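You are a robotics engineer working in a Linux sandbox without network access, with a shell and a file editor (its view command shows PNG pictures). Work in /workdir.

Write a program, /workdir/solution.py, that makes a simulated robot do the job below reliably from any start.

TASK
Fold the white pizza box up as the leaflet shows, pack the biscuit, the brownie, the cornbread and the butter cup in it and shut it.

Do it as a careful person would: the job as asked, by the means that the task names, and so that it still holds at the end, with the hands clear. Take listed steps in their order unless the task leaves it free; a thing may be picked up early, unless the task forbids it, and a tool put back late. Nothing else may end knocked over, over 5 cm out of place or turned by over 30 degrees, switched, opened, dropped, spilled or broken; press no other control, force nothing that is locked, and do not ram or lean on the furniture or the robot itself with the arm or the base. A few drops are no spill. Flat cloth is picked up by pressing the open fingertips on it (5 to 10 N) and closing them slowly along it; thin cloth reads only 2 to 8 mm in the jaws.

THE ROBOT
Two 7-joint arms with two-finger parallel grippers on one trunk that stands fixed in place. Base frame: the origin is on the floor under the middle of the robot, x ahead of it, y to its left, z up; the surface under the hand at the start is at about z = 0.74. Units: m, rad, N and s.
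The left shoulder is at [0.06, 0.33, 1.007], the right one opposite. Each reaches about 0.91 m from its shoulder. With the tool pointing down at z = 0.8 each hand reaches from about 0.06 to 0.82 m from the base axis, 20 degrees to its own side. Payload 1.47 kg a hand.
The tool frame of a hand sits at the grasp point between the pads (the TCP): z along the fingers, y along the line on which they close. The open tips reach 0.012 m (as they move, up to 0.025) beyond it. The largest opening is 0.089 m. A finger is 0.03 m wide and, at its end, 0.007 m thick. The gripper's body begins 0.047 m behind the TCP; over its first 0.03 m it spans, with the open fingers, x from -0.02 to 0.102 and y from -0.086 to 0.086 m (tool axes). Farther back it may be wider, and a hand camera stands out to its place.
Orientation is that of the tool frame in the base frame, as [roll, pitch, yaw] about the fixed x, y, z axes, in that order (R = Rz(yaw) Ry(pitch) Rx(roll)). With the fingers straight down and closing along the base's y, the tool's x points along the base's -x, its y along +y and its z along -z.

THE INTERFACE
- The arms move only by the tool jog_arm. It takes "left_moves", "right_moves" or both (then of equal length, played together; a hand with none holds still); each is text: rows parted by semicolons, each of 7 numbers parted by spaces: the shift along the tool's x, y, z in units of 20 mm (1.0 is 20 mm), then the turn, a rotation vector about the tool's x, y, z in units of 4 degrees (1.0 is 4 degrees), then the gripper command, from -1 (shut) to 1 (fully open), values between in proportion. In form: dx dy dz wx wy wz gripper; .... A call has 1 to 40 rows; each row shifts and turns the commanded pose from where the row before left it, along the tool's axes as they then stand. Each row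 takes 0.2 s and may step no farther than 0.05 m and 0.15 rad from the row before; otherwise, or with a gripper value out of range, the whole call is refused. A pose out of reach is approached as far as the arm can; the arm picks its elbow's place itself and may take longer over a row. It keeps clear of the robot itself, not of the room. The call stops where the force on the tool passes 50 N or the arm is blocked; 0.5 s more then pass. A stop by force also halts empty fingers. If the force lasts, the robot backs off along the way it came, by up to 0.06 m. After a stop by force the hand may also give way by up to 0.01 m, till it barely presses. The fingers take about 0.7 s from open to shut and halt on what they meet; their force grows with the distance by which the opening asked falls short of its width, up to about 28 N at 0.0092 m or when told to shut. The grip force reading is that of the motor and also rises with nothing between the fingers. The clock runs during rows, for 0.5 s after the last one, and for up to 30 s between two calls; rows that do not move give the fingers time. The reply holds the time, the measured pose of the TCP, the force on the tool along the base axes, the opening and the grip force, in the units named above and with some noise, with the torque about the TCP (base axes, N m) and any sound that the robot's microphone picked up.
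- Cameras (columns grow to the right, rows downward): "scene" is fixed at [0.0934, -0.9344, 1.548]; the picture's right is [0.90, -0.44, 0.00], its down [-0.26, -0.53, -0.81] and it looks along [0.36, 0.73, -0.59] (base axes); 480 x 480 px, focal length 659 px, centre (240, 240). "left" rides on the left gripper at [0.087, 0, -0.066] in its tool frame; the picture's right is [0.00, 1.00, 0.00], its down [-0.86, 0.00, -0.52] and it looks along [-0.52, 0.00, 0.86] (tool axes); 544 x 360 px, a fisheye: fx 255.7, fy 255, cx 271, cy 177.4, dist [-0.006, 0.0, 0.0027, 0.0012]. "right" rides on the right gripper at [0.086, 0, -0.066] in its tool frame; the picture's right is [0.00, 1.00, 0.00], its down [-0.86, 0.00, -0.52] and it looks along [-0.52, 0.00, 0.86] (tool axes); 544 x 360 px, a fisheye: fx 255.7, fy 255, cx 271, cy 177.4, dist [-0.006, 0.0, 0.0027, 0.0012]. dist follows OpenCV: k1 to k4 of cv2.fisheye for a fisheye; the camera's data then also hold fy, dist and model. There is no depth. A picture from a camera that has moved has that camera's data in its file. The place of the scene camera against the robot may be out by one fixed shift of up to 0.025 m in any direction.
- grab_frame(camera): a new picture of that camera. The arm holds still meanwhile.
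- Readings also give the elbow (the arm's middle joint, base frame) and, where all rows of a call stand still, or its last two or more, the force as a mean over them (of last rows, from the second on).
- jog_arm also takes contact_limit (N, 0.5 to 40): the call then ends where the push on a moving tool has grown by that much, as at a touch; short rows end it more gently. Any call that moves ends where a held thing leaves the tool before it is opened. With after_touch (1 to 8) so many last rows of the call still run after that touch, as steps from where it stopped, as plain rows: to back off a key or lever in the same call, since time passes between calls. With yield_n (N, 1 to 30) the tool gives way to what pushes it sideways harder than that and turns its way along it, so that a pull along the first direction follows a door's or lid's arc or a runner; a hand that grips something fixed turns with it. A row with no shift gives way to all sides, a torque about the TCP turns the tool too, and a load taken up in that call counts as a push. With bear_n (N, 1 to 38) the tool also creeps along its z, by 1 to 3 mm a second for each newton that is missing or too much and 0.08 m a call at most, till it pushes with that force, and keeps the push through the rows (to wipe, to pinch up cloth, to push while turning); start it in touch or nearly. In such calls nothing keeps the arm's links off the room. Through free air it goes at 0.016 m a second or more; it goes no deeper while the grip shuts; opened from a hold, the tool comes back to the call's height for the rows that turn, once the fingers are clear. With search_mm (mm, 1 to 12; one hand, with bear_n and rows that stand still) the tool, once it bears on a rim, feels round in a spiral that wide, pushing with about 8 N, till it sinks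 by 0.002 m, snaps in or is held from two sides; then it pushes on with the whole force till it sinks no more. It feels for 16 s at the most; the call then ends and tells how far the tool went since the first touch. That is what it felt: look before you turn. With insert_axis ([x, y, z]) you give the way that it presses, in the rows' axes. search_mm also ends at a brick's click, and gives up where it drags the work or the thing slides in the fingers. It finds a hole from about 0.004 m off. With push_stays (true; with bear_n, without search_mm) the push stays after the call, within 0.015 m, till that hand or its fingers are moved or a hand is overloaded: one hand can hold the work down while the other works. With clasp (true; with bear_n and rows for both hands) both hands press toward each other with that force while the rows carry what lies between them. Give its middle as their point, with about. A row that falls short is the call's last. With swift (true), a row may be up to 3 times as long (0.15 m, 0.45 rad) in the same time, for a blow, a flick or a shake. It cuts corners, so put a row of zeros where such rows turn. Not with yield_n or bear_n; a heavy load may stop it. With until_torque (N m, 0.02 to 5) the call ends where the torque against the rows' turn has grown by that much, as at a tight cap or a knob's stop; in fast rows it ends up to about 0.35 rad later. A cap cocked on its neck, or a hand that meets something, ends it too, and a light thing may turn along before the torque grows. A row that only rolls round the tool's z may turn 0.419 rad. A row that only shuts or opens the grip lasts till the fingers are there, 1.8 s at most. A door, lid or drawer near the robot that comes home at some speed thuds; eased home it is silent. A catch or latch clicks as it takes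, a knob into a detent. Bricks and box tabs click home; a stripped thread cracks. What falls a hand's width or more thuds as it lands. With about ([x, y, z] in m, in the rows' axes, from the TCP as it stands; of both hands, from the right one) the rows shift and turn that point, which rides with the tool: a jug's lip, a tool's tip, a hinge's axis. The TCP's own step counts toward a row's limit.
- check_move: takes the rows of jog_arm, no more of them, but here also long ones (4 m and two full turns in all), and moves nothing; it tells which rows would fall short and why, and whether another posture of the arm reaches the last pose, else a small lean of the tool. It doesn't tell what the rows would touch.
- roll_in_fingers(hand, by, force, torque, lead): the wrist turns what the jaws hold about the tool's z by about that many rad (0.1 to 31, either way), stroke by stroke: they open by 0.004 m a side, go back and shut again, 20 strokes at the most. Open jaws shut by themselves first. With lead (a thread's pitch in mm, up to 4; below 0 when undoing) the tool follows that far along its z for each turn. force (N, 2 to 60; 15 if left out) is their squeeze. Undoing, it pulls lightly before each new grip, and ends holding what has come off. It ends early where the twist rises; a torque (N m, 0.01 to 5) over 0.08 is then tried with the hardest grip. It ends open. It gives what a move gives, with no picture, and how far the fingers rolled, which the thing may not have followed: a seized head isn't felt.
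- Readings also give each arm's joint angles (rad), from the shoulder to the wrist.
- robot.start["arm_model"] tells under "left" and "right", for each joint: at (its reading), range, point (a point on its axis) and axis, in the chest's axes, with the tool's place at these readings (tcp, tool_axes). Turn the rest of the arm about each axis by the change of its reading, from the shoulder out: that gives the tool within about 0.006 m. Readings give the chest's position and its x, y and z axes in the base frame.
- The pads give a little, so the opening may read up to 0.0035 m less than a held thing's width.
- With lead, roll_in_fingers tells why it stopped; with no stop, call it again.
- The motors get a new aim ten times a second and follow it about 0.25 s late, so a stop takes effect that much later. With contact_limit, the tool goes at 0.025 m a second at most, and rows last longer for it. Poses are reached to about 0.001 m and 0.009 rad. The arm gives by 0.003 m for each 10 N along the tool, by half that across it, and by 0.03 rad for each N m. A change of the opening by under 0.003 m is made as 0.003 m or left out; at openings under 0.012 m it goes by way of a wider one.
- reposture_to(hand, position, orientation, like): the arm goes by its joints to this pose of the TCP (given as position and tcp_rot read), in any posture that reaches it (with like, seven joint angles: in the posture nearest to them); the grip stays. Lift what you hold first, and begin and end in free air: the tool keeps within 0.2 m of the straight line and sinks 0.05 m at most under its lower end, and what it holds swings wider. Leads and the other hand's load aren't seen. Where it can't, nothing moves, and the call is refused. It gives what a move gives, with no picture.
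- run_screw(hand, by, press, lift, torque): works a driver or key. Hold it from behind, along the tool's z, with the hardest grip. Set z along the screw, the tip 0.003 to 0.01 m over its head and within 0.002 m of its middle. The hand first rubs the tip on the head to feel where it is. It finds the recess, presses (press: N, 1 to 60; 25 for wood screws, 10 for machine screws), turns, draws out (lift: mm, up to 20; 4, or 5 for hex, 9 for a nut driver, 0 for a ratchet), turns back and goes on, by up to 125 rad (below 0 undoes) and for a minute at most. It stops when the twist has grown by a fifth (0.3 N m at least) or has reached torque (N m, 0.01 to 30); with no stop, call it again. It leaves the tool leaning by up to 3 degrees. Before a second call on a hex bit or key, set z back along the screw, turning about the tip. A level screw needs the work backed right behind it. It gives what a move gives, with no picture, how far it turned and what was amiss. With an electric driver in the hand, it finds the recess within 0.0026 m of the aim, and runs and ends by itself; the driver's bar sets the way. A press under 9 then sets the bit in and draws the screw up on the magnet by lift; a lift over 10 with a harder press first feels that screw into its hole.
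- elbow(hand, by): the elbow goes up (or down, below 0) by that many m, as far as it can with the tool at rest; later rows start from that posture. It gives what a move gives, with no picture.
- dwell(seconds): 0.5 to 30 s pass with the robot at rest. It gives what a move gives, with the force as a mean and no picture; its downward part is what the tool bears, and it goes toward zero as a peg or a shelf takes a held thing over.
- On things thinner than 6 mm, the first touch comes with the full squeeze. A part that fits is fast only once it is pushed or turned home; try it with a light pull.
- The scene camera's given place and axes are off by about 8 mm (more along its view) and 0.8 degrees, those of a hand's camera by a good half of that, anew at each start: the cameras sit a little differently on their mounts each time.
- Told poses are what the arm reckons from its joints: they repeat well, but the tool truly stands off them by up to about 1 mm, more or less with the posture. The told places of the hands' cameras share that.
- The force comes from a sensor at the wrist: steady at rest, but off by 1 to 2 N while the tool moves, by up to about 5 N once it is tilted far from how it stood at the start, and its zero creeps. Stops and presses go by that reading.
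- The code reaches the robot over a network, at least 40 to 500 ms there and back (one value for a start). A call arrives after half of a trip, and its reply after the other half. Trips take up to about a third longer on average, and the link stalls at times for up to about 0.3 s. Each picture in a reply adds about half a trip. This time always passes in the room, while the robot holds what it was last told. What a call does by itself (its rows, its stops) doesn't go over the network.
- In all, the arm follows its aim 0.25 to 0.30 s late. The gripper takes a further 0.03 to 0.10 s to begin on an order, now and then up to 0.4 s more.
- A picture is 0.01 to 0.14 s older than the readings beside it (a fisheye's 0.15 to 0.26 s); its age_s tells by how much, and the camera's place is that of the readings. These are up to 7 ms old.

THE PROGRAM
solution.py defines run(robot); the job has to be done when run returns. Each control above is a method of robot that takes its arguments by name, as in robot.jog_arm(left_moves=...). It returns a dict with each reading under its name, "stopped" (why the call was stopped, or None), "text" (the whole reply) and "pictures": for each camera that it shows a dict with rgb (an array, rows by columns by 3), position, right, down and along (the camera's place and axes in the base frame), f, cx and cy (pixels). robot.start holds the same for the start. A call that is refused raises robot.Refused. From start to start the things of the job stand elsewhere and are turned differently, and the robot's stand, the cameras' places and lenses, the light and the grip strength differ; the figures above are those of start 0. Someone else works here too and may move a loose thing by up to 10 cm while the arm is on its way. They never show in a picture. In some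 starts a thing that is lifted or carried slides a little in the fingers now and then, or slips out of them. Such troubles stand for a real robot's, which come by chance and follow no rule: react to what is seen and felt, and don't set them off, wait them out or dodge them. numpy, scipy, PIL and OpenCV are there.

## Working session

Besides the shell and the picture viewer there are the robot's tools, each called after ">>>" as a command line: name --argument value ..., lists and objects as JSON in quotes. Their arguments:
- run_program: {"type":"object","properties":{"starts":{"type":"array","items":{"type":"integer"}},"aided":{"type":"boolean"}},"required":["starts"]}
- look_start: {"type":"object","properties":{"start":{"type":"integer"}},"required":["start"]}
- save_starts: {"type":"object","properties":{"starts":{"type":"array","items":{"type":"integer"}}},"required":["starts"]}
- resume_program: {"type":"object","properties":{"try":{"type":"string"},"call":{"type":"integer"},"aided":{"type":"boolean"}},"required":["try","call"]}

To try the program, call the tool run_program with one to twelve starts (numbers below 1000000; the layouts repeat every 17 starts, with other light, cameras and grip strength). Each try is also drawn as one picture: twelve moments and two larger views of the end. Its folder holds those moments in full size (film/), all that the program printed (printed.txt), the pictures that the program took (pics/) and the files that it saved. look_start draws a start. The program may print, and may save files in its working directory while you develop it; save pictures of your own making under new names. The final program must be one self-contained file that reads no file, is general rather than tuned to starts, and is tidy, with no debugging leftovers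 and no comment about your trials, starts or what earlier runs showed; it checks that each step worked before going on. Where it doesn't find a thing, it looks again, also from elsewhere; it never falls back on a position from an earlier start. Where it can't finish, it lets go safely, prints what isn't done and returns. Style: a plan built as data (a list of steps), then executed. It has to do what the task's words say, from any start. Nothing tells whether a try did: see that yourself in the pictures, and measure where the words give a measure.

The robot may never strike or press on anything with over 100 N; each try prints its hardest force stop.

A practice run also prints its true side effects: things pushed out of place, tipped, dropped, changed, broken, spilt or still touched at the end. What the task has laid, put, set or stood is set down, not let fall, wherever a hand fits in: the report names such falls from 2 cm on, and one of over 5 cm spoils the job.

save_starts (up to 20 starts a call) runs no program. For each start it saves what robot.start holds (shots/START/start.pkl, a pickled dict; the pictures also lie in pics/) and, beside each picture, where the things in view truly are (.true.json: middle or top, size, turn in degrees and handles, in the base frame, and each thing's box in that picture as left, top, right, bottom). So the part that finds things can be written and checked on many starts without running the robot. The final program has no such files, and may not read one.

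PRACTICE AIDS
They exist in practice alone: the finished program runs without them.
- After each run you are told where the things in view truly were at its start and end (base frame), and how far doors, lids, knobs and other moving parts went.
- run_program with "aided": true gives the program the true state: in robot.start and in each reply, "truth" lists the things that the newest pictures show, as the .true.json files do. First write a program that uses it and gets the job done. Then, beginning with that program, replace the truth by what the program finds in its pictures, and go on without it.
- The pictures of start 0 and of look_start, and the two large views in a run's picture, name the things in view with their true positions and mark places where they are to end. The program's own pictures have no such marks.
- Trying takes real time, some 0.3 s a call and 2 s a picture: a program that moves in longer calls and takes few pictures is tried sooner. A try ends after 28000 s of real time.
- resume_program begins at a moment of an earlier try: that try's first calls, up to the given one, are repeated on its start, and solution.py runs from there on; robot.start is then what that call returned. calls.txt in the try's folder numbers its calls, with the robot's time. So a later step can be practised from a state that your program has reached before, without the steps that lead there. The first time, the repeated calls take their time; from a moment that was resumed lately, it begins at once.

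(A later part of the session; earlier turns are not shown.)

```bash
cd /workdir && cat src/d_arm.py src/c2_things.py
```

```text
# ---------------------------------------------------------------------------------------- the arms

JOINT_STIFFNESS = np.array([900, 800, 700, 750, 350, 350, 300])
FULL_OPENING = 88.8
WRIST_RANGE = 245, 622
LEANS = sorted(range(-12, 31, 2), key=abs)


class Pose(NamedTuple):
    """A hand's pose in the box's frame; a turn or opening that is left out stays as it is.

    tip is the point midway between the fingertips, push the force that they should exert there.
    """
    tip: np.ndarray
    turn: Optional[np.ndarray] = None
    opening: Optional[float] = None
    push: Optional[np.ndarray] = None

    def moved(self, shift):
        return self._replace(tip=self.tip + shift)


class Load(NamedTuple):
    """A food in the fingers, its rim in the tool's frame and the pose at which it was taken."""
    food: Food
    rim: np.ndarray
    source: Pose


def down(azimuth, lean=0, toward=0):
    """Fingers down with the camera out at this azimuth, and the wrist leaning toward another."""
    return rot(rot(Z, toward) @ Y, lean) @ rot(Z, azimuth) @ np.diag([1.0, -1, -1])


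class Arm:
    """One arm: where it was last sent, what it feels and how to move it."""

    def __init__(self, rig, name, side):
        self.rig, self.name, self.side = rig, name, side
        self.model = rig.readings["arm_model"][name]
        self.shoulder = point(60, 330 * side, 1007)
        self.mount = np.zeros(7)
        self.opening = min(self.width, FULL_OPENING)
        self.pressing = self.pinching = self.load = None
        self.settle()

    def reading(self, name):
        return np.array(self.rig.readings[f"{self.name}_{name}"], float)

    @property
    def width(self):
        return 1000 * self.reading("gripper_width")

    @property
    def force(self):
        return self.reading("wrist_force") @ self.rig.axes

    @property
    def measured(self):
        turn = Rotation.from_euler("xyz", self.reading("tcp_rot")).as_matrix()
        return 1000 * self.reading("position"), turn

    def pose_of(self, position, turn):
        tip = local(position + turn[:, 2] * tip_length(self.opening), self.rig.box.place)
        return Pose(tip, self.rig.axes.T @ turn, self.opening)

    @property
    def pose(self):
        return self.pose_of(*self.sent)

    @property
    def tip(self):
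        """Where the fingertips are measured to be."""
        return self.pose_of(*self.measured).tip

    @property
    def parked(self):
        return self.rig.upright(point(430, 400 * self.side, TABLE + 270), 0)

    def settle(self):
        """Count further moves from the measured pose."""
        self.sent = self.measured
        self.aim = self.sent[1]

    def bearing(self, tip):
        """How far this place is from the shoulder's axis, and in which direction."""
        way = (tip - local(self.shoulder, self.rig.box.place))[:2]
        return np.linalg.norm(way), heading(way)

    def strain(self, pose, place):
        """By how much this pose is out of the wrist's easy range, with the box at this place or these."""
        ends = placed(pose.tip - np.outer([269, 270], pose.turn[:, 2]), place)
        way, axis = self.shoulder - ends[..., 0, :], ends[..., 1, :] - ends[..., 0, :]
        along = (way * axis).sum(-1)
        stretch = np.hypot(along, np.sqrt((way * way).sum(-1) - along ** 2) - 76)
        return abs(stretch - np.clip(stretch, *WRIST_RANGE))

    def least_lean(self, way_at, leans=LEANS):
        """The first of these leans at which the poses that go with it are within easy reach."""
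        place = self.rig.box.place
        return min(leans, key=lambda lean: max(self.strain(pose, place) for pose in way_at(lean)))

    def within_reach(self, pose):
        """This pose, drawn toward the shoulder as far as the arm needs it."""
        inward = -rot(Z, self.bearing(pose.tip)[1]) @ X
        return min((pose.moved(way * inward) for way in range(0, 160, 10)),
                   key=lambda nearer: self.strain(nearer, self.rig.box.place))

    def give(self, push):
        """The shift and turn (base frame) by which the aim must lead the hand to push so hard."""
        model = self.model
        turn, shift, pivots, axes = np.eye(3), np.zeros(3), [], []
        for pivot, axis, angle in zip(np.array(model["point"]), unit(np.array(model["axis"])),
                                      self.reading("joint angles") - model["at"]):
            pivots.append(turn @ pivot + shift)
            axes.append(turn @ axis)
            joint = rot(axis, np.degrees(angle))
            turn, shift = turn @ joint, shift + turn @ (pivot - joint @ pivot)
        tip = model["tcp"] + np.array(model["tool_axes"][2]) * tip_length(self.opening) / 1000
        levers = np.cross(axes, turn @ tip + shift - pivots)
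        angles = levers @ self.rig.axes @ push / JOINT_STIFFNESS
        return 1000 * angles @ levers, Rotation.from_rotvec(angles @ axes).as_matrix()

    def rows(self, way, step=30, swing=7.5, count=None):
        """The TCP's poses and the openings, row by row, along these poses."""
        (position, turn), opening, rows = self.sent, self.opening, []
        for pose in way:
            self.aim = self.aim if pose.turn is None else self.rig.axes @ pose.turn
            opening = opening if pose.opening is None else pose.opening
            lead, tilt = (0, np.eye(3)) if pose.push is None else self.give(pose.push)
            new_turn = tilt @ self.aim
            tip = placed(pose.tip, self.rig.box.place)[0] + lead
            shift = tip - new_turn[:, 2] * tip_length(opening) - position
            spin = Rotation.from_matrix(turn.T @ new_turn).as_rotvec()
            parts = count or int(max(np.linalg.norm(shift) / step,
                                     np.degrees(np.linalg.norm(spin)) / swing)) + 1
            rows += [(position + shift * k, turn @ Rotation.from_rotvec(spin * k).as_matrix(), opening)
                     for k in np.arange(1, parts + 1) / parts]
            position, turn = position + shift, new_turn
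        return rows

    def words(self, rows):
        """These rows as jog_arm takes them; they then count as sent."""
        lines = []
        for position, turn, self.opening in rows:
            shift = (position - self.sent[0]) @ self.sent[1]
            spin = np.degrees(Rotation.from_matrix(self.sent[1].T @ turn).as_rotvec())
            numbers = *shift / 20, *spin / 4, 2 * self.opening / FULL_OPENING - 1
            lines.append(" ".join(f"{number:.5f}" for number in numbers))
            self.sent = position, turn
        return ";".join(lines)

    def move(self, *way, step=30, swing=7.5, **options):
        return self.rig.play({self: self.rows(way, step, swing)}, **options)

    def stay(self, rows, **options):
        return self.rig.play({self: [(*self.sent, self.opening)] * rows}, **options)

    def touches(self, pose, limit=4, step=5):
        """Feel toward this pose, and tell whether something was met."""
        return bool(self.move(pose, step=step, contact_limit=limit)["stopped"])

    def ease_to(self, pose):
        if self.touches(pose):
            raise Failed(f"the {self.name} hand met something on its way")

    def easy_posture(self, position, turn):
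        """Roughly the joint angles that give this pose with the elbow up and the wrist untwisted."""
        outward = heading(position - 250 * turn[:, 2] - self.shoulder)
        roll = wrap(heading(turn[:, 0]) - outward)
        return np.radians([-self.side * outward, 0, 0, 110, 0, 70, self.side * roll])

    def unwind(self, pose):
        """Go to this pose by the joints, into the easy posture."""
        position, turn, _ = self.rows([pose])[-1]
        self.rig.call("reposture_to", hand=self.name, position=list(position / 1000),
                      orientation=list(Rotation.from_matrix(turn).as_euler("xyz")),
                      like=list(self.easy_posture(position, turn)))
        self.settle()

    def travel(self, pose, height):
        """Cross over to this pose; an arm that has wound itself up first goes aside to unwind."""
        twist = np.degrees(self.reading("joint angles") - self.easy_posture(*self.measured))
        if (abs(twist[0]) > 75 or abs(twist[4]) > 120) and not self.load:
            self.cross(self.parked, max(height, 200))
            self.unwind(self.parked)
            SAY(f"unwound {twist}", self)
        self.cross(pose, height)

    def cross(self, pose, height):
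        """Rise to this height, cross over with the wrist turning the way it can, and come down."""
        now = self.pose
        ends = []
        for tip, turn, *_ in now, pose:
            axis = np.cross(turn[:, 2], Z) + 1e-12
            lean = unit(axis) * np.arccos(np.clip(-turn[2, 2], -1, 1))
            outward = self.bearing(tip - 250 * turn[:, 2])[1]
            azimuth = heading(Rotation.from_rotvec(-lean).apply(turn[:, 0]))
            ends.append([*tip[:2], max(tip[2], height), *lean, outward + wrap(azimuth - outward)])
        way = [Pose(row[:3], Rotation.from_rotvec(row[3:6]).as_matrix() @ down(row[6]), pose.opening)
               for row in np.linspace(*ends, 5)]
        rise = now.moved(np.clip(height - now.tip[2], 0, 65) * Z)
        self.move(rise, *[self.within_reach(via) if via.tip[2] > 110 else via for via in way], pose)
        self.settle()

    def look(self):
        reply = self.rig.call("grab_frame", camera=self.name)
        hands = [(position + turn[:, 2] * tip_length(arm.width), turn, arm.width)
                 for arm in self.rig.arms for position, turn in [arm.measured]]
        return View(reply["pictures"][self.name], self.mount, hands)

    def press(self, poses, height):
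        """Hold the box down on the table with the shut fingertips, in the easiest of these poses."""
        if self.pressing is poses:
            return
        pose = min(poses, key=lambda pose: self.strain(pose, self.rig.box.place))
        self.release()
        self.travel(pose.moved(30 * Z), height)
        if not self.touches(pose.moved(-4 * Z), 3, 3) or self.tip[2] > 18:
            raise Failed("the floor of the box was not where it was seen")
        self.pressing = poses
        way = unit(self.give(-Z)[0] * [0.65, 0.65, 1]) @ self.sent[1]
        self.stay(10, bear_n=28, push_stays=True, insert_axis=list(way))

    def pinch(self, name, thickest=5):
        """Shut the jaws on the card that stands between them, and wait till they have stopped."""
        tip, width = self.pose.tip, np.inf
        self.pinching = name
        self.move(Pose(tip, opening=min(self.opening, thickest + 9)))
        while width - self.width > 0.4:
            width = self.width + (self.opening > 0)
            self.move(*[Pose(tip, opening=0)] * 3)
        self.check_pinch(thickest)

    def check_pinch(self, thickest=5):
        SAY(f"pinch {self.width:.1f}", self)
        if not 1.2 < self.width < thickest:
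            raise Failed(f"the {self.pinching} does not lie flat between the fingers")

    def lost_load(self):
        """Whether the food that was gripped is now neither felt nor seen between the fingers."""
        if not self.load or self.reading("grasp_force") > 0.5:
            return False
        position, turn = self.measured
        seen = shows_food(self.look(), self.load.food, position + self.load.rim @ turn.T)
        if self.reading("grasp_force") < 0.5 and not seen:
            self.load = None
        return not self.load

    def set_down(self, pose):
        """Carry the food to this pose, stand it there and draw the fingers back."""
        self.travel(pose.moved(68 * Z), pose.tip[2] + 68)
        self.rig.locate(self, slack=7)
        SAY(f"held {shows_food(self.look(), self.load.food, self.measured[0] + self.load.rim @ self.measured[1].T)} {self.reading('grasp_force')}")
        self.move(pose.moved(10 * Z), step=15)
        if self.lost_load():
            raise Failed("the food slipped out of the fingers")
        self.move(pose, step=2.5)
        self.load = None
        opened = pose._replace(opening=self.opening + 9)
        self.move(opened, opened, opened)
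        self.draw_back(25, 8)

    def draw_back(self, way=55, step=20):
        self.move(self.pose.moved(-way * self.pose.turn[:, 2]), step=step)

    def release(self):
        """Put back what the hand carries, or stop pressing or pinching, and draw the fingers back."""
        if self.load:
            self.set_down(self.load.source)
        if self.pressing:
            self.pressing = None
            self.settle()
            relief = self.give(max(self.force[2], 0) * Z)[0] @ self.rig.axes * [0.65, 0.65, 1]
            self.move(Pose(self.tip + relief), Pose(self.tip + relief + 15 * Z), step=4)
            self.settle()
        if self.pinching:
            self.pinching = None
            opened = self.pose._replace(opening=30)
            self.move(opened, opened)
            self.draw_back()


class Rig:
    """The robot with its two arms, and what it knows of the things on the table."""

    def __init__(self, robot):
        self.robot = robot
        self.readings = dict(robot.start)
        self.box = Box(np.zeros(3), {})
        self.first_place = self.fixtures = self.free_spots = None
        self.foods, self.flat_views, self.clicks = {}, {}, 0
        self.left, self.right = self.arms = Arm(self, "left", 1), Arm(self, "right", -1)

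    @property
    def axes(self):
        return rot(Z, self.box.place[2])

    def upright(self, spot, azimuth):
        """The pose of shut fingers that point down, from a spot and an azimuth in the base frame."""
        return Pose(local(spot, self.box.place), self.axes.T @ down(azimuth), 0)

    def call(self, control, **arguments):
        """Use one of the robot's controls, keep its readings and count the clicks that it heard."""
        try:
            reply = getattr(self.robot, control)(**arguments)
        except self.robot.Refused as refusal:
            for arm in self.arms:
                arm.settle()
            raise Failed(f"{control} was refused: {refusal}") from refusal
        self.readings.update(reply)
        self.clicks += "".join(re.findall("heard:.*", reply["text"])).count("click")
        return reply

    def wait(self, seconds):
        self.call("dwell", seconds=seconds)

    def play(self, rows, **options):
        """Play the rows of one arm or of both. Card that springs off a finger does not end them."""
        done, total = 0, min(len(some) for some in rows.values())
        while done < total:
            moves = {f"{arm.name}_moves": arm.words(some[done:done + 40]) for arm, some in rows.items()}
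            reply = self.call("jog_arm", **moves, **options)
            short = "out of reach" in reply["text"]
            if not (reply["stopped"] or short):
                done += 40
                continue
            left_tool = "left the tool" in reply["text"]
            if left_tool and not any(arm.lost_load() for arm in rows):
                for arm in rows:
                    arm.sent = arm.measured
                done += int(re.search(r"in row (\d+)", reply["text"])[1]) - 1
                continue
            for arm in rows:
                arm.settle()
            if short or left_tool or "contact_limit" not in options:
                raise Failed(f"a move fell short: {reply['stopped'] or 'out of reach'}")
            break
        return reply

    def move_both(self, left_pose, right_pose, count):
        """Move both hands at once, in this many rows or more."""
        ways = {self.left: [left_pose], self.right: [right_pose]}
        count = max(count, *[len(arm.rows(way)) for arm, way in ways.items()])
        self.play({arm: arm.rows(way, count=count) for arm, way in ways.items()})

    def locate(self, *arms, loose=(), slack=0):
        """Find the box anew from where these hands are, and the angles of the loose creases.

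        A box that is seen within the slack of its last place is taken not to have moved.
        """
        views, found = [arm.look() for arm in arms], []
        for reach in 0.03 if any(arm.pinching for arm in self.arms) else 8, 28, 108:
            box = Box(self.box.place, self.box.folds)
            box.search(views, reach, 4)
            box.search(views, min(reach, 8), 2)
            for name in loose:
                box.search_fold(views, name, range(-2, 97))
            share = box.fit(views, play=min(reach, 4))
            found.append((share - reach / 1000, box))
            if share > 0.55:
                break
        share, box = max(found, key=first)
        place, folds = self.box.place, dict(self.box.folds) #DEV
        if share < 0.3:
            LOG(self, views, place, folds, share, len(found))
            raise Failed("the box is not to be seen")
        if np.linalg.norm((box.place - self.box.place) * (1, 1, 2)) > slack:
            self.box.place = box.place
        self.box.folds.update({name: box.folds[name] for name in loose})
        LOG(self, views, place, folds, share, len(found))

    def obstacles(self, without=None, box=False):
        """The leaflet, the clutter, the foods and, if asked for, the box as a tree of points."""
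        parts = [placed(food.top * [1, 1, k], place) for food in FOODS for k in (0.1, 1)
                 for place in [self.foods[food.name]] if food is not without]
        if box:
            points = box_surface(self.box.folds)
            parts.append(placed(points[points[:, 2] > 5], self.box.place))
        return cKDTree(np.vstack([self.fixtures, *parts]))


class Food(NamedTuple):
    """How a food looks and how it is gripped."""
    name: str
    top: np.ndarray     # the outline of its top face; the jaws close along its y
    period: int         # it may be gripped again after a turn by this much
    tint: tuple         # how much redder and yellower than the table its middle is
    edge_tint: tuple    # the weights of these two that make its edge stand out
    opening: float      # the opening at which the pads begin to bear on it
    grip: float         # the force that is enough to carry it


def oblong(length, width, z):
    return lattice((-length / 2, -width / 2, z), (length / 2, width / 2, z), 10)


BISCUIT = Food("biscuit", circle(26, 20), 15, (0.42, 0.83), (0, 1), 53.2, 1.0)
BROWNIE = Food("brownie", oblong(55.5, 40, 22), 180, (0.32, 0.16), (3.6, -2.2), 39.4, 1.2)
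CORNBREAD = Food("cornbread", oblong(48.5, 48.5, 24), 90, (0.40, 0.85), (0, 1), 51.7, 1.5)
BUTTER_CUP = Food("butter cup", circle(24, 21), 15, (0.07, 0.15), (0, 1), 47.0, 0.8)
FOODS = BISCUIT, BROWNIE, CORNBREAD, BUTTER_CUP
LEAFLET = lattice((0, -210, 0), (0, 210, 265), 15) @ np.array([X, Y, (0.73, 0, 1)])


def ground_point(view, pixel, height):
    """Roughly where the ray through this pixel comes down to this height over the table."""
    offset = (pixel - [view.picture["cx"], view.picture["cy"]]) / view.picture["f"]
    angle = np.linalg.norm(offset)
    ray = view.axes @ [*offset * np.sinc(angle / np.pi), np.cos(angle)]
    return view.eye + ray * (TABLE + height - view.eye[2]) / min(ray[2], -0.01)


def fit_food(view, food, contour, guess):
    """The place at which the food would show this contour, and by how many mm the two differ."""
    directions = circle(1, 0)[:, :2].T
    extents = (contour @ directions).max(0)
    scale = np.linalg.norm(guess - view.eye) / view.picture["f"]

    def misses(values):
        place, side_seen, blur = values[:3], values[3], values[4]
        shape = np.vstack([food.top, food.top * [1, 1, 1 - side_seen]])
        return ((view.project(placed(shape, place)) @ directions).max(0) + blur - extents) * scale

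    bounds = [-np.inf] * 3 + [0, -1.2], [np.inf] * 3 + [0.1 if food is BUTTER_CUP else 1, 0.8]
    best = min((least_squares(misses, [*guess[:2], yaw, 0.05, 0], bounds=bounds, ftol=1e-3,
                              x_scale=[1, 1, 3, 0.1, 1])
                for yaw in range(0, food.period, 45)), key=lambda fit: fit.cost)
    return np.sqrt(np.mean(best.fun ** 2)), best.x[:3]


def find_food(view, food, around, radius):
    """The food's place, if the view shows it within the radius round a point."""
    found = []
    for level in 0.22, 0.35, 0.48, 0.62:
        mask = (view.tints @ food.edge_tint > level).astype(np.uint8)
        for contour in cv2.findContours(mask, cv2.RETR_LIST, cv2.CHAIN_APPROX_NONE)[0]:
            if not 30 < len(contour) < 900 or cv2.contourArea(contour, oriented=True) > 0:
                continue
            contour = contour[:, 0]
            middle = (contour.min(0) + contour.max(0)) / 2
            guess = ground_point(view, middle, 18)
            inner, outer = (view.tint_at(middle + k * (contour - middle)) for k in (0.5, 1.4))
            if (np.linalg.norm(guess[:2] - around[:2]) < radius
                    and (abs(np.median(inner, 0) - food.tint) < (0.2, 0.33)).all()
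                    and np.percentile(outer[:, 1], 30) < 0.19):
                found.append(fit_food(view, food, contour, guess))
    miss, place = min(found, key=first, default=(np.inf, None))
    DBG[:] = sorted(found, key=first)
    return place if miss < 1.6 else None


def food_rim(food, place):
    """Points just inside the edge of the food's top."""
    return placed(food.top[np.linalg.norm(food.top[:, :2], axis=1) > 19] * (0.88, 0.88, 1), place)


def shows_food(view, food, rim):
    """Whether the view shows the food's colour along this rim, or along one a few mm off it."""
    return any(np.mean(view.tint_at(view.project(rim + shift)) @ food.edge_tint > 0.3) > 0.8
               for shift in lattice((-3, -3, -4), (3, 3, 2), 2))


def find_leaflet(views, box_place):
    """The place of the middle of the leaflet's foot, if these views show it beyond the box."""
    foot, sides = LEAFLET[:, 2] == 0, (abs(LEAFLET[:, 1]) == 210) & (LEAFLET[:, 2] < 170)
    points, off = LEAFLET[foot ^ sides], np.where(foot[:, None], -X, np.sign(LEAFLET) * Y)[foot ^ sides]
    place, reach = (box_place[0] + 300, box_place[1], 0), (160, 260, 28)
    for step, gap in ((12, 14, 3.5), 12), ((3, 4, 1), 6):
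        edges = [(view, points - gap * off, points + gap * off) for view in views]
        (place, score), reach = search(edges, grid(place, reach, step)), (15, 20, 4)
    DBG[:] = [score / len(points)]
    return place if score > 0.6 * len(points) else None


def find_clutter(view, box_place):
    """Points over whatever coloured things stand beyond the lid's end of the blank."""
    points = placed(lattice((-300, -560, 12), (250, -340, 12), 12), (*box_place[:2], 0))
    pixels = view.project(points)
    points = points[np.isfinite(view.light_at(pixels)) & (view.tint_at(pixels)[:, 1] > 0.5)]
    return np.vstack([points + height * Z for height in (-10, 10, 30, 45)])
```

```bash
cd /workdir && cat src/e_tray.py; cat lr.sh lg.sh lf.sh
```

```text
# ----------------------------------------------------------------------------------- looking round

SURVEY_SPOTS = {    # x, y, z from the blank's middle, and the camera's azimuth
    "right": [(50, -110, 210, 10), (0, -230, 190, -80), (-90, -110, 60, -80), (90, -150, 70, 15),
              (-60, -170, 90, 90)],
    "left": [(-50, 170, 190, 70), (-90, 130, 55, 75), (-120, 110, 55, -10), (-40, 170, 80, -100)],
}
OVERVIEW = {"left": Pose(point(-40, 190, 175), down(70, 22, 80), 0),
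            "right": Pose(point(0, -200, 175), down(-70, 22, -80), 0)}


def park(arm):
    """Take this hand out of the other one's way."""
    arm.release()
    if np.linalg.norm(arm.pose.tip - arm.parked.tip) > 30:
        arm.travel(arm.parked, 200)


def look_over(rig, arm):
    """Take this hand off the box and up to where it sees all of it."""
    arm.release()
    arm.travel(arm.within_reach(OVERVIEW[arm.name]), 100)
    rig.locate(arm)


def note_flat(rig, arm, name):
    """Keep a view of this panel from before the first try to fold it."""
    if name not in rig.flat_views:
        rig.flat_views[name] = arm.look(), rig.box.place


def check_fold(rig, arm, name):
    """Fail unless the view differs from the noted one where this panel lay or where it should stand."""
    box, changes = rig.box, []
    (before, old_place), after = rig.flat_views[name], arm.look()
    exposure = np.median(after.light - before.light)
    for angle in 0, box.folds[name]:
        points = box_surface({**box.folds, name: angle}, [name])
        change = (after.light_at(after.project(placed(points, box.place)))
                  - before.light_at(before.project(placed(points, old_place))))
        changes.append(np.mean(abs(change - exposure) > 0.08))
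    SAY(f"changed {np.array(changes) * 100}")
    if max(changes) < 0.4:
        box.folds[name] = 0
        raise Failed("the crease is still flat")


def search_table(rig, foods):
    """Look for these foods from one place after another, till each has been seen."""
    missing = list(foods)
    for shift in (-60, 290), (-180, 260), (30, 330), (-80, 120), (-60, 420), (-200, 100), (40, 180):
        spot = point(*np.minimum(rig.first_place[:2] + shift, (620, 420)), TABLE + 190)
        rig.left.travel(rig.upright(spot, 75), 190)
        view = rig.left.look()
        for food in list(missing):
            place = find_food(view, food, rig.first_place + 150 * Y, 520)
            if place is not None:
                rig.foods[food.name] = place
                missing = [other for other in missing if other is not food]
        if not missing:
            return
    raise Failed(f"the {missing[0].name} is not to be seen")


def survey(rig):
    """Find the blank, learn from it how the cameras sit, and find the leaflet and the foods."""
    box, left, right = rig.box, rig.left, rig.right
    for spot in None, (520, -250), (500, 0), (620, -120):
        if spot:
            right.unwind(rig.upright(point(*spot, TABLE + 280), 0))
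        mounts = left.mount, right.mount = np.zeros((2, 7))
        views = [left.look(), right.look()]
        box.search_flat(views, (550, -130, 0), (220, 300, 60))
        if box.fit(views, mounts) > 0.58:
            break
    else:
        raise Failed("the blank is not to be seen")
    middle = point(np.clip(box.place[0], 490, 600), box.place[1], TABLE)
    for arm in rig.arms:
        arm.move(Pose(arm.pose.tip, opening=0))
        arm.unwind(arm.parked)
    for arm in right, left:
        for *spot, azimuth in SURVEY_SPOTS[arm.name]:
            arm.travel(rig.upright(middle + spot, azimuth), spot[2])
            views.append(arm.look())
        if arm is right:
            park(arm)
    share = box.fit(views, mounts)
    LOG(rig, views, box.place, {}, share, 0)
    if share < 0.6:
        raise Failed("the views of the blank do not agree")
    leaflet = find_leaflet(views, box.place)
    if leaflet is None:
        raise Failed("the leaflet is not to be seen")
    rig.first_place = box.place
    rig.fixtures = np.vstack([placed(LEAFLET, leaflet), find_clutter(views[2], box.place)])
    search_table(rig, FOODS)
    on_table = np.array([box.place, *rig.foods.values()]) * [1, 1, 0]
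    rig.free_spots = lattice(on_table.min(0), on_table.max(0), 30) + TABLE * Z


def crowding(obstacles, points, place, gap):
    """A cost that grows as these points of the box's frame come nearer to an obstacle than the gap."""
    distances = obstacles.query(placed(points, place), distance_upper_bound=gap)[0]
    return (gap - distances.min(-1, initial=gap)) ** 2


def hand_at(pose):
    return pose.tip + hand_points(pose.opening) @ pose.turn.T


# -------------------------------------------------------------------------------- folding the tray

SIDE_PRESS = {NEAR: [Pose(point(40, -22, 0), down(-10, 30, -toward), 0) for toward in range(90, 141, 10)],
              FAR: [Pose(point(-30, 20, 0), down(10, 30, toward), 0) for toward in range(90, 141, 10)]}
FLOOR_PRESS = [Pose(point(0, -28, 0), down(-10, 25, -100), 0)]
SIDE_PINCH = Pose(point(-HALF_WIDTH, -35, 14), down(90, 20, -90), 45)
FRONT_SPOTS, ROLL_SPOT = (-50, 50, 0), 10
FRONT_RAISED = {"front": 47, **both("side", 70), **both("ear", 70, FRONT)}
FRONT_BENT = {"front": 37, "ledge": 50, "inner": 15}
FRONT_ROLLED = {"front": 90, "ledge": 82, "inner": 98, **both("side", 89), **both("ear", 90, FRONT)}


class Lift(NamedTuple):
    """How two fingertips raise the free edge of a flat panel.

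    Both push the edge toward its crease. One rolls up and takes the edge along by friction, then
    the other, still on the table, takes it over on its flank and carries it up the arc.
    """
    crease: np.ndarray      # the point of the crease that lies opposite the fingers
    inward: np.ndarray      # the way from the edge to the crease
    azimuth: float          # of the hand's camera
    length: float           # from the crease to the edge
    opening: float
    push: float
    support: tuple          # some angles of the panel, and the upward push at each
    top: float              # the angle at which the lift ends

    def edge(self, angle):
        return self.crease + self.length * (sin(angle) * Z - cos(angle) * self.inward)

    def pose(self, angle, finger, swivel, roll=0, flank=0, lean=0, push=0):
        """One finger on the edge at this angle, with the hand swivelled and rolled round that finger."""
        across = np.cross(Z, self.inward)
        aside = finger * (self.opening / 2 + 3) * across
        turn = rot(across, -lean) @ rot(Z, swivel) @ rot(self.inward, roll)
        force = push * self.push * self.inward + np.interp(angle, *self.support) * Z
        tip = self.edge(angle) + aside - turn @ (15 * self.inward + aside + flank * Z)
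        return Pose(tip, turn @ down(self.azimuth), self.opening, force if push else None)

    @property
    def start(self):
        return self.pose(0, 1, -5).moved(-7 * self.inward)

    def way(self, lean):
        """The poses from the table up to the top angle."""
        handover = np.degrees(6 / self.length)
        roll = np.degrees(5.4 / (self.opening + 6))
        way = [self.pose(handover * k, 1, -5, roll * k, push=1) for k in (1 / 3, 2 / 3, 1)]
        way.append(self.pose(handover, 1, 0, roll, push=1))
        for angle in np.linspace(handover, self.top, 13):
            way.append(self.pose(angle, -1, np.interp(angle / handover, (2, 3), (5, 0)),
                                 np.interp(angle / handover, (1, 2), (roll, 0)), 5.4,
                                 min(lean, (angle - handover) * self.length / 39),
                                 np.interp(angle, (handover, 15, 25, 45), (1, 1.25, 1.25, 0.8))))
        return way


def side_lift(side):
    return Lift(point(side * HALF_WIDTH, 5 - 25 * side, 0), -side * X, 0, WALL, 40, 9,
                ((0, 8, 15, 45), (-1.5, 1.5, 2.5, 1.5)), 45)


def front_lift(u):
    return Lift(point(u, HALF_DEPTH, 0), -Y, -90, 102 if u else 98.5, 20, 8.5,
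                ((0, 5, 15, 45), (-1.5, 0.5, 1.5, 1)), 70)


def lift_edge(arm, lift, lean):
    """Feel for the table beside the edge, build the push up and walk the edge upward in stages."""
    arm.travel(lift.start.moved(32 * Z), 90)
    arm.ease_to(lift.start.moved(5 * Z))
    table = max(arm.tip[2], -0.7) if arm.touches(lift.start.moved(-4 * Z), 2.5, 2.5) else 0.5
    offset = table * Z
    arm.move(lift.start.moved(offset + 0.5 * Z), lift.pose(0, 1, -5).moved(offset), step=3.5)
    for share in 0.6, 1, 1:
        arm.move(*[lift.pose(0, 1, -5, push=share).moved(offset)] * 3, step=3.5, swing=2.5)
        missing = share * lift.push + arm.force @ lift.inward
        SAY("push", arm)
        relief = np.clip((arm.force[2] - 1.5) / 4, 0, 0.5)
        offset = offset + np.clip(missing / 2.2, -3, 2.5) * lift.inward + relief * Z
    way = [pose.moved(offset) for pose in lift.way(lean)]
    for stage in way[:3], way[3:5], way[5:8], way[8:]:
        arm.move(*stage, step=3.5, swing=2.5)
        SAY("walk", arm)


def side_pose(side, angle, lean, push=0):
    """The fingertips' leading corner on the outside of a side wall that stands at this angle."""
    lift = side_lift(side)
    along = sin(angle) * Z - cos(angle) * lift.inward
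    outward = -sin(angle) * lift.inward - cos(angle) * Z
    turn = rot(np.cross(Z, lift.inward), -lean)
    touch = 47.5 * along - 5 * turn @ Z if angle < 90 - lean else 41 * along
    tip = lift.crease + HALF_CARD * (Z + outward) + touch - 15.3 * turn @ lift.inward
    opening = np.interp(angle, (45, 90), (lift.opening, 0)) if push else 0
    return Pose(tip, turn @ down(0), opening, -push * outward)


def hold_down(rig, holder, poses):
    """One hand presses on the floor; the other looks where the box lies before and after."""
    other = rig.left if holder is rig.right else rig.right
    if holder.pressing is not poses:
        look_over(rig, other)
        holder.press(poses, 90)
        rig.locate(other)


def fold_side(rig, side):
    """One hand holds the floor down; the other raises the wall and bends it well past upright."""
    arm, holder = rig.arms[::-side]
    lift = side_lift(side)
    hold_down(rig, holder, SIDE_PRESS[side])
    lean = np.clip((700 - arm.bearing(lift.start.tip)[0]) / 5, 0, 15) if side == FAR else 15
    note_flat(rig, arm, ("side", side))
    lift_edge(arm, lift, lean)
    arm.move(*[side_pose(side, angle, lean, 3) for angle in np.linspace(55, 140, 10)])
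    rig.box.folds["side", side] = 77
    rig.wait(6)
    SAY("peak", arm)
    arm.move(*[side_pose(side, angle, lean) for angle in (120, 100, 80, 62)])
    look_over(rig, arm)
    check_fold(rig, arm, ("side", side))


def plan_shift(rig, work, obstacles):
    """The place for the box that leaves the hands most reach and room for this work, and its cost."""
    box = rig.box
    places = np.vstack([box.place, grid(rig.first_place + 10 * Y, (80, 70, 27), (10, 10, 3))])
    shifts, card = places - box.place, box_surface(box.folds)[::4]
    effort = np.linalg.norm(shifts * (1, 1, 4), axis=1)
    costs = 0.05 * effort + (effort > 0) + np.maximum(abs(places[:, 2]) - 25, 0)
    for share, gap in (0.5, 10), (1, 14):
        costs += 3 * crowding(obstacles, card, box.place + share * shifts, gap)
    parts = [costs.copy()] #DEV
    for name, poses in work:
        costs += np.min([getattr(rig, name).strain(pose, places) + crowding(obstacles, low, places, 16) / 2
                         for pose in poses for points in [hand_at(pose)]
                         for low in [points[points[:, 2] < 115]]], 0)
        parts.append(costs - np.sum(parts, 0)) #DEV
    SAY(f"shift {shifts[costs.argmin()]} {np.array(parts)[:, costs.argmin()].round() if costs.min() > 14 else ''}")
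    return costs.min(), places[costs.argmin()]


def shift_box(rig, work):
    """Slide the box by its near wall to the best place for the coming work."""
    box, left, right = rig.box, rig.left, rig.right
    _, goal = plan_shift(rig, work, rig.obstacles())
    way = np.linalg.norm((goal - box.place) * (1, 1, 4))
    if not way:
        return
    hold_near_side(rig)
    grip = right.pose
    box.place = goal
    rig.move_both(left.within_reach(OVERVIEW["left"]), grip, int(way / 5) + 4)
    right.check_pinch(9)
    right.release()
    rig.locate(left)
    if np.linalg.norm((goal - box.place) * (1, 1, 4)) > 25:
        raise Failed("the box did not follow the hand")


def hold_near_side(rig):
    """Hold the box by its near wall with the right hand."""
    if rig.right.pinching == "near side":
        return
    rig.right.release()
    if rig.right.pose.tip[1] > 20:
        park(rig.right)
    look_over(rig, rig.left)
    rig.right.travel(SIDE_PINCH.moved(point(-7, 0, 50)), 80)
    rig.right.ease_to(SIDE_PINCH.moved(point(-7, 0, 3)))
    rig.right.move(SIDE_PINCH._replace(opening=24), step=4)
    rig.right.pinch("near side", 9)


def ear_pose(side, end, lean, angle=0, gap=25):
    """The shut fingers beside the outside of an ear that stands at this angle."""
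    outward = side * cos(angle) * X + end * sin(angle) * Y
    along = end * cos(angle) * Y - side * sin(angle) * X
    turn = down(60 * end, lean, 180)
    thickness = np.max([(15, 6.3, 0), (8, 12.5, 0)] @ abs(outward @ turn))
    gap += HALF_CARD + thickness + 40 * max(turn[:, 2] @ outward, 0)
    return Pose(point(side * HALF_WIDTH, end * 93, 10) + 38 * along + gap * outward, turn, 0)


def ear_way(side, end, peak, lean):
    """From a lookout over an ear down beside it, round to the peak angle, back and up again.

    Fingers that lean over the near wall straighten early, so as not to tip the ear into the card.
    """
    lookout = Pose(point(60 * side - 45, 115 * end, 80), down(60 * end, lean, 180), 0)
    start = ear_pose(side, end, lean)
    angles = *np.linspace(0, peak, 12), *np.linspace(peak - 20, 45, 5)
    sweep = [ear_pose(side, end, max(lean, min(lean + angle / 3, 0)), angle, 0) for angle in angles]
    return [lookout, start.moved(60 * Z), start, *sweep, sweep[-1].moved(60 * Z), lookout]


def fold_ear(rig, side, end, peak):
    """One hand holds the floor down; the other sweeps the ear in, so far that it stays as needed."""
    arm, holder = rig.arms[::end]
    hold_down(rig, holder, FLOOR_PRESS if end == FRONT else SIDE_PRESS[FAR])
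    lean = arm.least_lean(lambda lean: ear_way(side, end, peak, lean))
    lookout, above, start, *way = ear_way(side, end, peak, lean)
    arm.travel(lookout, 80)
    note_flat(rig, arm, ("ear", side, end))
    arm.move(above)
    arm.ease_to(start)
    arm.move(*way[:12], step=14)
    rig.box.folds["ear", side, end] = 0.55 * peak
    rig.wait(2)
    SAY(f"ear {lean}", arm)
    arm.move(*way[12:])
    check_fold(rig, arm, ("ear", side, end))


def raise_front(rig):
    """The right hand holds the floor down; the left raises the front wall by its free edge."""
    left, obstacles = rig.left, rig.obstacles()
    hold_down(rig, rig.right, FLOOR_PRESS)

    def cost(u):
        start = front_lift(u).start
        return left.strain(start, rig.box.place) + crowding(obstacles, hand_at(start), rig.box.place, 12)

    u = min(FRONT_SPOTS, key=cost)
    note_flat(rig, left, "front")
    lift_edge(left, front_lift(u), 15)
    left.move(*[Pose(point(u, HALF_DEPTH + 97 * cos(angle) + 14, 97 * sin(angle) - 14), down(-90, 15, 100))
                for angle in (75, 85, 93)])
    rig.box.folds.update(FRONT_RAISED)
    rig.wait(5)
    SAY("up", left)
    left.move(left.pose.moved(75 * Y))
    look_over(rig, left)
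    check_fold(rig, left, "front")


def roll_pose(v, z, lean, opening=0, push=0, ease=0):
    """The left hand over the front wall with its inner finger here; ease leans it to the near side."""
    turn = rot(X, -lean)
    tip = point(ROLL_SPOT, v, z) + turn @ point(0, opening / 2, 15 * sin(ease))
    return Pose(tip, turn @ down(0, ease, 180), opening, -push * Z)


def roll_way(left, *rows):
    """The roll poses for these rows, eased as far as the arm's reach needs it."""
    ease = left.least_lean(lambda ease: [roll_pose(53, 16, 0, 44, 0, ease)], range(0, 17, 2))
    return [roll_pose(*row, ease=ease) for row in rows]


def bend_front(rig):
    """Bend the front wall's upper half level over the ears, ending with the jaws open above it."""
    left = rig.left
    hold_near_side(rig)
    if "ledge" in rig.box.folds:
        left.travel(*roll_way(left, (150, 72, 45, 44)), 110)
        left.move(*roll_way(left, (120, 66, 45, 44), (105, 62, 45, 44), (85, 64, 42, 44),
                            (72, 66, 35, 44, 2)), step=6)
        return
    left.travel(*roll_way(left, (190, 100, 15)), 110)
    left.move(*roll_way(left, (190, 52, 15), (165, 55, 15), (145, 66, 15), (120, 78, 15), (97, 84, 15),
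                        (82, 78, 20, 0, 3), (70, 68, 22, 0, 4), (64, 58, 22, 0, 5)), step=10)
    left.move(*roll_way(left, (64, 50, 15, 0, 5)), step=4)
    rig.box.folds.update(FRONT_BENT)
    rig.wait(3)
    SAY("level", left)
    left.move(*roll_way(left, (66, 62, 20), (73, 72, 20)), step=6)
    left.move(*roll_way(left, *[(73, 72, 20, opening) for opening in (14, 24, 34, 44)]))


def roll_front(rig):
    """One finger backs the front wall; the other leads the inner wall down and against the ears.

    The tabs drag on the floor at the end. The jaws shut leaning so that they lift them along, and
    rock if that is not enough.
    """
    left = rig.left
    bend_front(rig)
    W("open", left)
    left.move(*roll_way(left, (67, 66, 25, 44, 2), (62, 56, 25, 44, 3), (59, 44, 22, 44, 5),
                        (56, 34, 18, 44, 5)), step=3)
    W("b", left)
    if left.force[2] > 15:
        raise Failed("the inner wall jams on an ear")
    for row in (64, 22, 8, 34, 4), (72, 9, -7, 28, 2), (94.5, 11, -7), (93, 11, 0):
        left.move(*roll_way(left, row, row, row), step=4, swing=3)
        W("down", left)
    for _ in range(6):
        if left.width < 11:
            break
        left.move(*roll_way(left, *[(93, 11, 7)] * 5, *[(93, 11, 0)] * 3), swing=2)
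        W("rock", left)
    left.pinch("rolled wall", 13)
    rig.box.folds.update(FRONT_ROLLED)
    left.release()


def ledge_pose(u, z, lean, opening=0):
    """The fingers on or astride the rolled front wall."""
    return Pose(point(u, 92.5, z + 15 * sin(lean)), down(0, lean, 180), opening)


def seat_tabs(rig):
    """Press on the rolled wall, at one spot after another, till both its tabs have clicked home."""
    left = rig.left
    hold_near_side(rig)
    for u, push in (ROLL_SPOT, 20), (50, 24), (0, 34):
        top = ledge_pose(u, 52, left.least_lean(lambda lean: [ledge_pose(u, 70, lean)])).moved(-1.5 * Y)
        left.travel(top.moved(14 * Z), 66)
        if not left.touches(top.moved(-7 * Z), 4, 4):
            raise Failed("the front wall is not under the fingers")
        left.move(Pose(left.tip, push=-push * Z), step=2)
        SAY("seat", left)
        left.move(top.moved(18 * Z))
        if rig.clicks >= 2:
            return
    if not rig.clicks:
        raise Failed("no tab has clicked")


cd /workdir; d=$(ls -d runs/* | tail -1); echo $d; sed -E 's/ (ns|fs|nfe|ffe|nbe|fbe)=[0-9]+//g' $d/log.txt | cut -c1-170 | head -${1:-50}
# usage: sh lg.sh run from-step [to-step]
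cd /workdir; for d in runs/$1; do echo == $d; sed -n "/^#${2:-[0-9]*} /,/^#${3:-99} /p" $d/log.txt | grep -Ev "^push|^walk|^peak|!! LT[0-9]*\$" | sed -E 's/^(#[0-9]+) .* call/\1 call/' | cut -c1-260; done
# brief digest of runs
cd /workdir; for d in runs/$1; do echo == $d $(grep -c '^#' $d/log.txt) steps $(tail -1 $d/calls.txt | cut -d' ' -f1-2); awk '/^#/{s=$1} /^FAIL|^EXC|^at |^unwound|food None|held False|!!.*(stopped|reach|blocked|thud|crack)/{print s, $0}' $d/log.txt | grep -v "contact\|touch" | sed -E 's/ e\[[^]]*\]//' | cut -c1-230 | head -${2:-14}; grep '^ loc' $d/log.txt | awk '$2<0.5{printf "%s ",$2} END{print ""}'; done
```

```bash
cd /workdir && ls runs | tail -20 && cat dev/devrun.py | head -150; ls runs/067_start3012 runs/066_start3012; cat runs/066_start3012/printed.txt
```

```text
063_start105
063_start110
064_start110
065_start110
066_start112
066_start113
066_start114
066_start115
066_start116
066_start2042
066_start3012
066_start4016
066_start5003
066_start6009
066_start70005
066_start800017
067_start3012
068_start3012
069_start3012
070_start3012
import pickle, traceback
np.set_printoptions(precision=1, suppress=True, linewidth=200)
DBG=[]; _L=open('log.txt','w'); _T={}; _seen={}; _rec=[]; _rig=[]
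def P(*a): print(*a,file=_L,flush=True)
NM={('side',-1):('right side','ns'),('side',1):('left side','fs'),('ear',-1,1):('right front ear','nfe'),('ear',1,1):('left front ear','ffe'),('ear',-1,-1):('right back ear','nbe'),('ear',1,-1):('left back ear','fbe'),'front':('front wall','fw'),'ledge':('wall top','wt'),'inner':('inner wall','iw'),'back':('back wall','bw'),'lid':('lid','lid'),('wing',-1):('right lid wing','nw'),('wing',1):('left lid wing','fwg'),'flap':('lid flap','fl')}
class Spy:
    def __init__(s,r): s.r=r; s.start=dict(r.start); s.Refused=r.Refused; s.n=0; s.note(r.start)
    def note(s,o):
        if o.get('truth'):
            if o.get('time',0)-_T.get('t',-9)>1.5: _T.clear()
            _T.update({t['name'].replace('white pizza box ',''):t for t in o['truth']}); _T['t']=o.get('time',0)
    def __getattr__(s,k):
        def f(**kw):
            o=getattr(s.r,k)(**kw); s.n+=1; s.note(o)
            if k!='grab_frame':
                ex=[l[:170] for l in o['text'].split('\n') if l and not l.startswith(('left_','right_','chest','time','left joints','right joints','stops so far')) and 'by as much as was asked' not in l]
                ex=[re.sub(r'stopped in row (\d+) .*left the tool.*',r'LT\1',l) for l in ex]
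                if ex and k!='dwell': P('   !!',*ex)
            return o
        return f
def truth_place():
    t=_T.get('white pizza box')
    if t: return np.array([t['centre'][0]*1000,t['centre'][1]*1000,wrap(t['yaw']-180)])
def err(rig):
    t=truth_place()
    return '' if t is None else 'e%s'%np.r_[local(point(*t[:2],TABLE),rig.box.place)[:2],t[2]-rig.box.place[2]]
def SAY(tag,*arms):
    rig=_rig[0]; ch={v:_T[k]['now'] for k,v in NM.values() if k in _T and abs(_T[k]['now']-_seen.get(v,0))>1.5}; _seen.update(ch)
    P(re.sub(r'\[ +','[',re.sub(' +',' ',' '.join([tag,*['%s%s F%s'%(a.name[0].upper(),a.tip,a.force) for a in arms],err(rig),*['%s=%.0f'%x for x in ch.items()]]))))
FORCE={}; _n={}; _say=SAY
def SAY(tag,*arms):
    _say(tag,*arms); k=tag.split()[0]; _n[k]=_n.get(k,0)+1
    if _n[k] in FORCE.get(k,()): raise Failed('forced')
def FAKE(k):
    _n[k]=_n.get(k,0)+1; return _n[k] in FORCE.get(k,())
def W(tag,a):
    SAY('%s w%.1f g%.0f M%s'%(tag,a.width,a.reading('grasp_force'),np.round(a.reading('moment')@a.rig.axes*100)),a)
def LOG(rig,views,place,folds,score,count):
    _rec.append(dict(hands=[v.hands for v in views],pics=[v.picture for v in views],mounts=[v.mount.copy() for v in views],place=place,folds=folds,truth=dict(_T),got=rig.box.place,step=_rig[1]))
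    off=['%s~%.0f'%(NM[k][1],a) for k,a in rig.box.folds.items() if NM[k][0] in _T and abs(a-_T[NM[k][0]]['now'])>(1.5 if k in('lid','back') else 9)]
    SAY(' loc %.2f %d '%(score,count)+' '.join(off))
def FOODLOG(rig,food,p,view):
    t=_T.get(food.name)
    if p is None: _rec.append(dict(food=food.name,hands=[view.hands],pics=[view.picture],mounts=[view.mount.copy()],place=rig.box.place,folds=dict(rig.box.folds),truth=dict(_T),got=rig.box.place,step=_rig[1]))
    P('  food',None if p is None else p if t is None else np.r_[p[:2]-np.array(t['centre'][:2])*1000,wrap(p[2]-t['yaw'],food.period)],'%.1f'%DBG[0][0] if DBG else '',t and (local(np.array(t['centre'])*1000,rig.box.place),t['tilt']))
def PLANLOG(*a): pass
def state(rig):
    return dict(place=rig.box.place,folds=dict(rig.box.folds),rig={k:getattr(rig,k) for k in('first_place','fixtures','free_spots','clicks')},foods=dict(rig.foods),
        arms=[dict(mount=a.mount.copy(),opening=a.opening,pinching=a.pinching,pressing=a.pressing and tuple(a.pressing[0])) for a in rig.arms],model=rig.readings['arm_model'])
def run(robot):
    spy=Spy(robot); st=None; i0=0; states={}
    if 'left_position' not in spy.start: spy.start.update(robot.dwell(seconds=.5))
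    if spy.start['time']>1:
        import base64,zlib
        S=pickle.loads(zlib.decompress(base64.b64decode(RESUME))); i0,st=min(S,key=lambda x:abs(x[1]['time']-spy.start['time'])); spy.start['arm_model']=st['model']; spy.n=st['call']
    rig=Rig(spy); _rig[:]=[rig,0]
    if st:
        rig.box.place,rig.box.folds,rig.foods=st['place'],st['folds'],st['foods']; vars(rig).update(st['rig'])
        for a,d in zip(rig.arms,st['arms']):
            vars(a).update(d)
            if a.pressing: a.pressing=min([*SIDE_PRESS.values(),FLOOR_PRESS],key=lambda p:np.abs(p[0].tip-d['pressing'][0]).sum())
    def wrapped(i,step):
        def f(rig,*a):
            _rig[1]=i; states.setdefault(i,dict(state(rig),time=rig.readings['time'],call=spy.n))
            P('#%d %s call %d t=%.0f'%(i,step.title,spy.n,rig.readings['time']),*[','.join('%.0f'%x for x in np.degrees(a.reading('joint angles'))[::2]) for a in rig.arms])
            try: step.action(rig,*a)
            except Failed as e:
                P('FAIL',str(e)[:300],[(f.name,f.lineno) for f in traceback.extract_tb(e.__traceback__)][1:]); SAY('at',*rig.arms); P([np.degrees(a.reading('joint angles')).round() for a in rig.arms])
                for c in('scene','left','right'): spy.grab_frame(camera=c)
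                raise
        return step._replace(action=f)
    try:
        execute(rig,[wrapped(*x) for x in enumerate(PLAN)][i0:LAST])
        SAY('END')
    except Exception as e:
        P('EXC',repr(e)[:300],[(f.name,f.lineno) for f in traceback.extract_tb(e.__traceback__)][1:]); SAY('at',*rig.arms); P([np.degrees(a.reading('joint angles')).round() for a in rig.arms])
    if type(robot).__name__!='Fake':
        for c in('scene','left','right'): spy.grab_frame(camera=c)
        SAY('last'); pickle.dump(_rec,open('rec.pkl','wb')); pickle.dump(states,open('states.pkl','wb'))
runs/066_start3012:
calls.txt
film
film.png
pics
printed.txt
solution.py

runs/067_start3012:
calls.txt
film
film.png
log.txt
pics
printed.txt
rec.pkl
solution.py
states.pkl
Could not fold the far wing in: the right hand met something on its way.
Could not tuck the flap in and press the lid shut: the flap stands on the front wall.
Could not tuck the flap in and press the lid shut: the flap stands on the front wall.
Could not tuck the flap in and press the lid shut: the flap stands on the front wall.
Could not tuck the flap in and press the lid shut: the flap stands on the front wall.
Not done: tuck the flap in and press the lid shut; take the hands away.
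```

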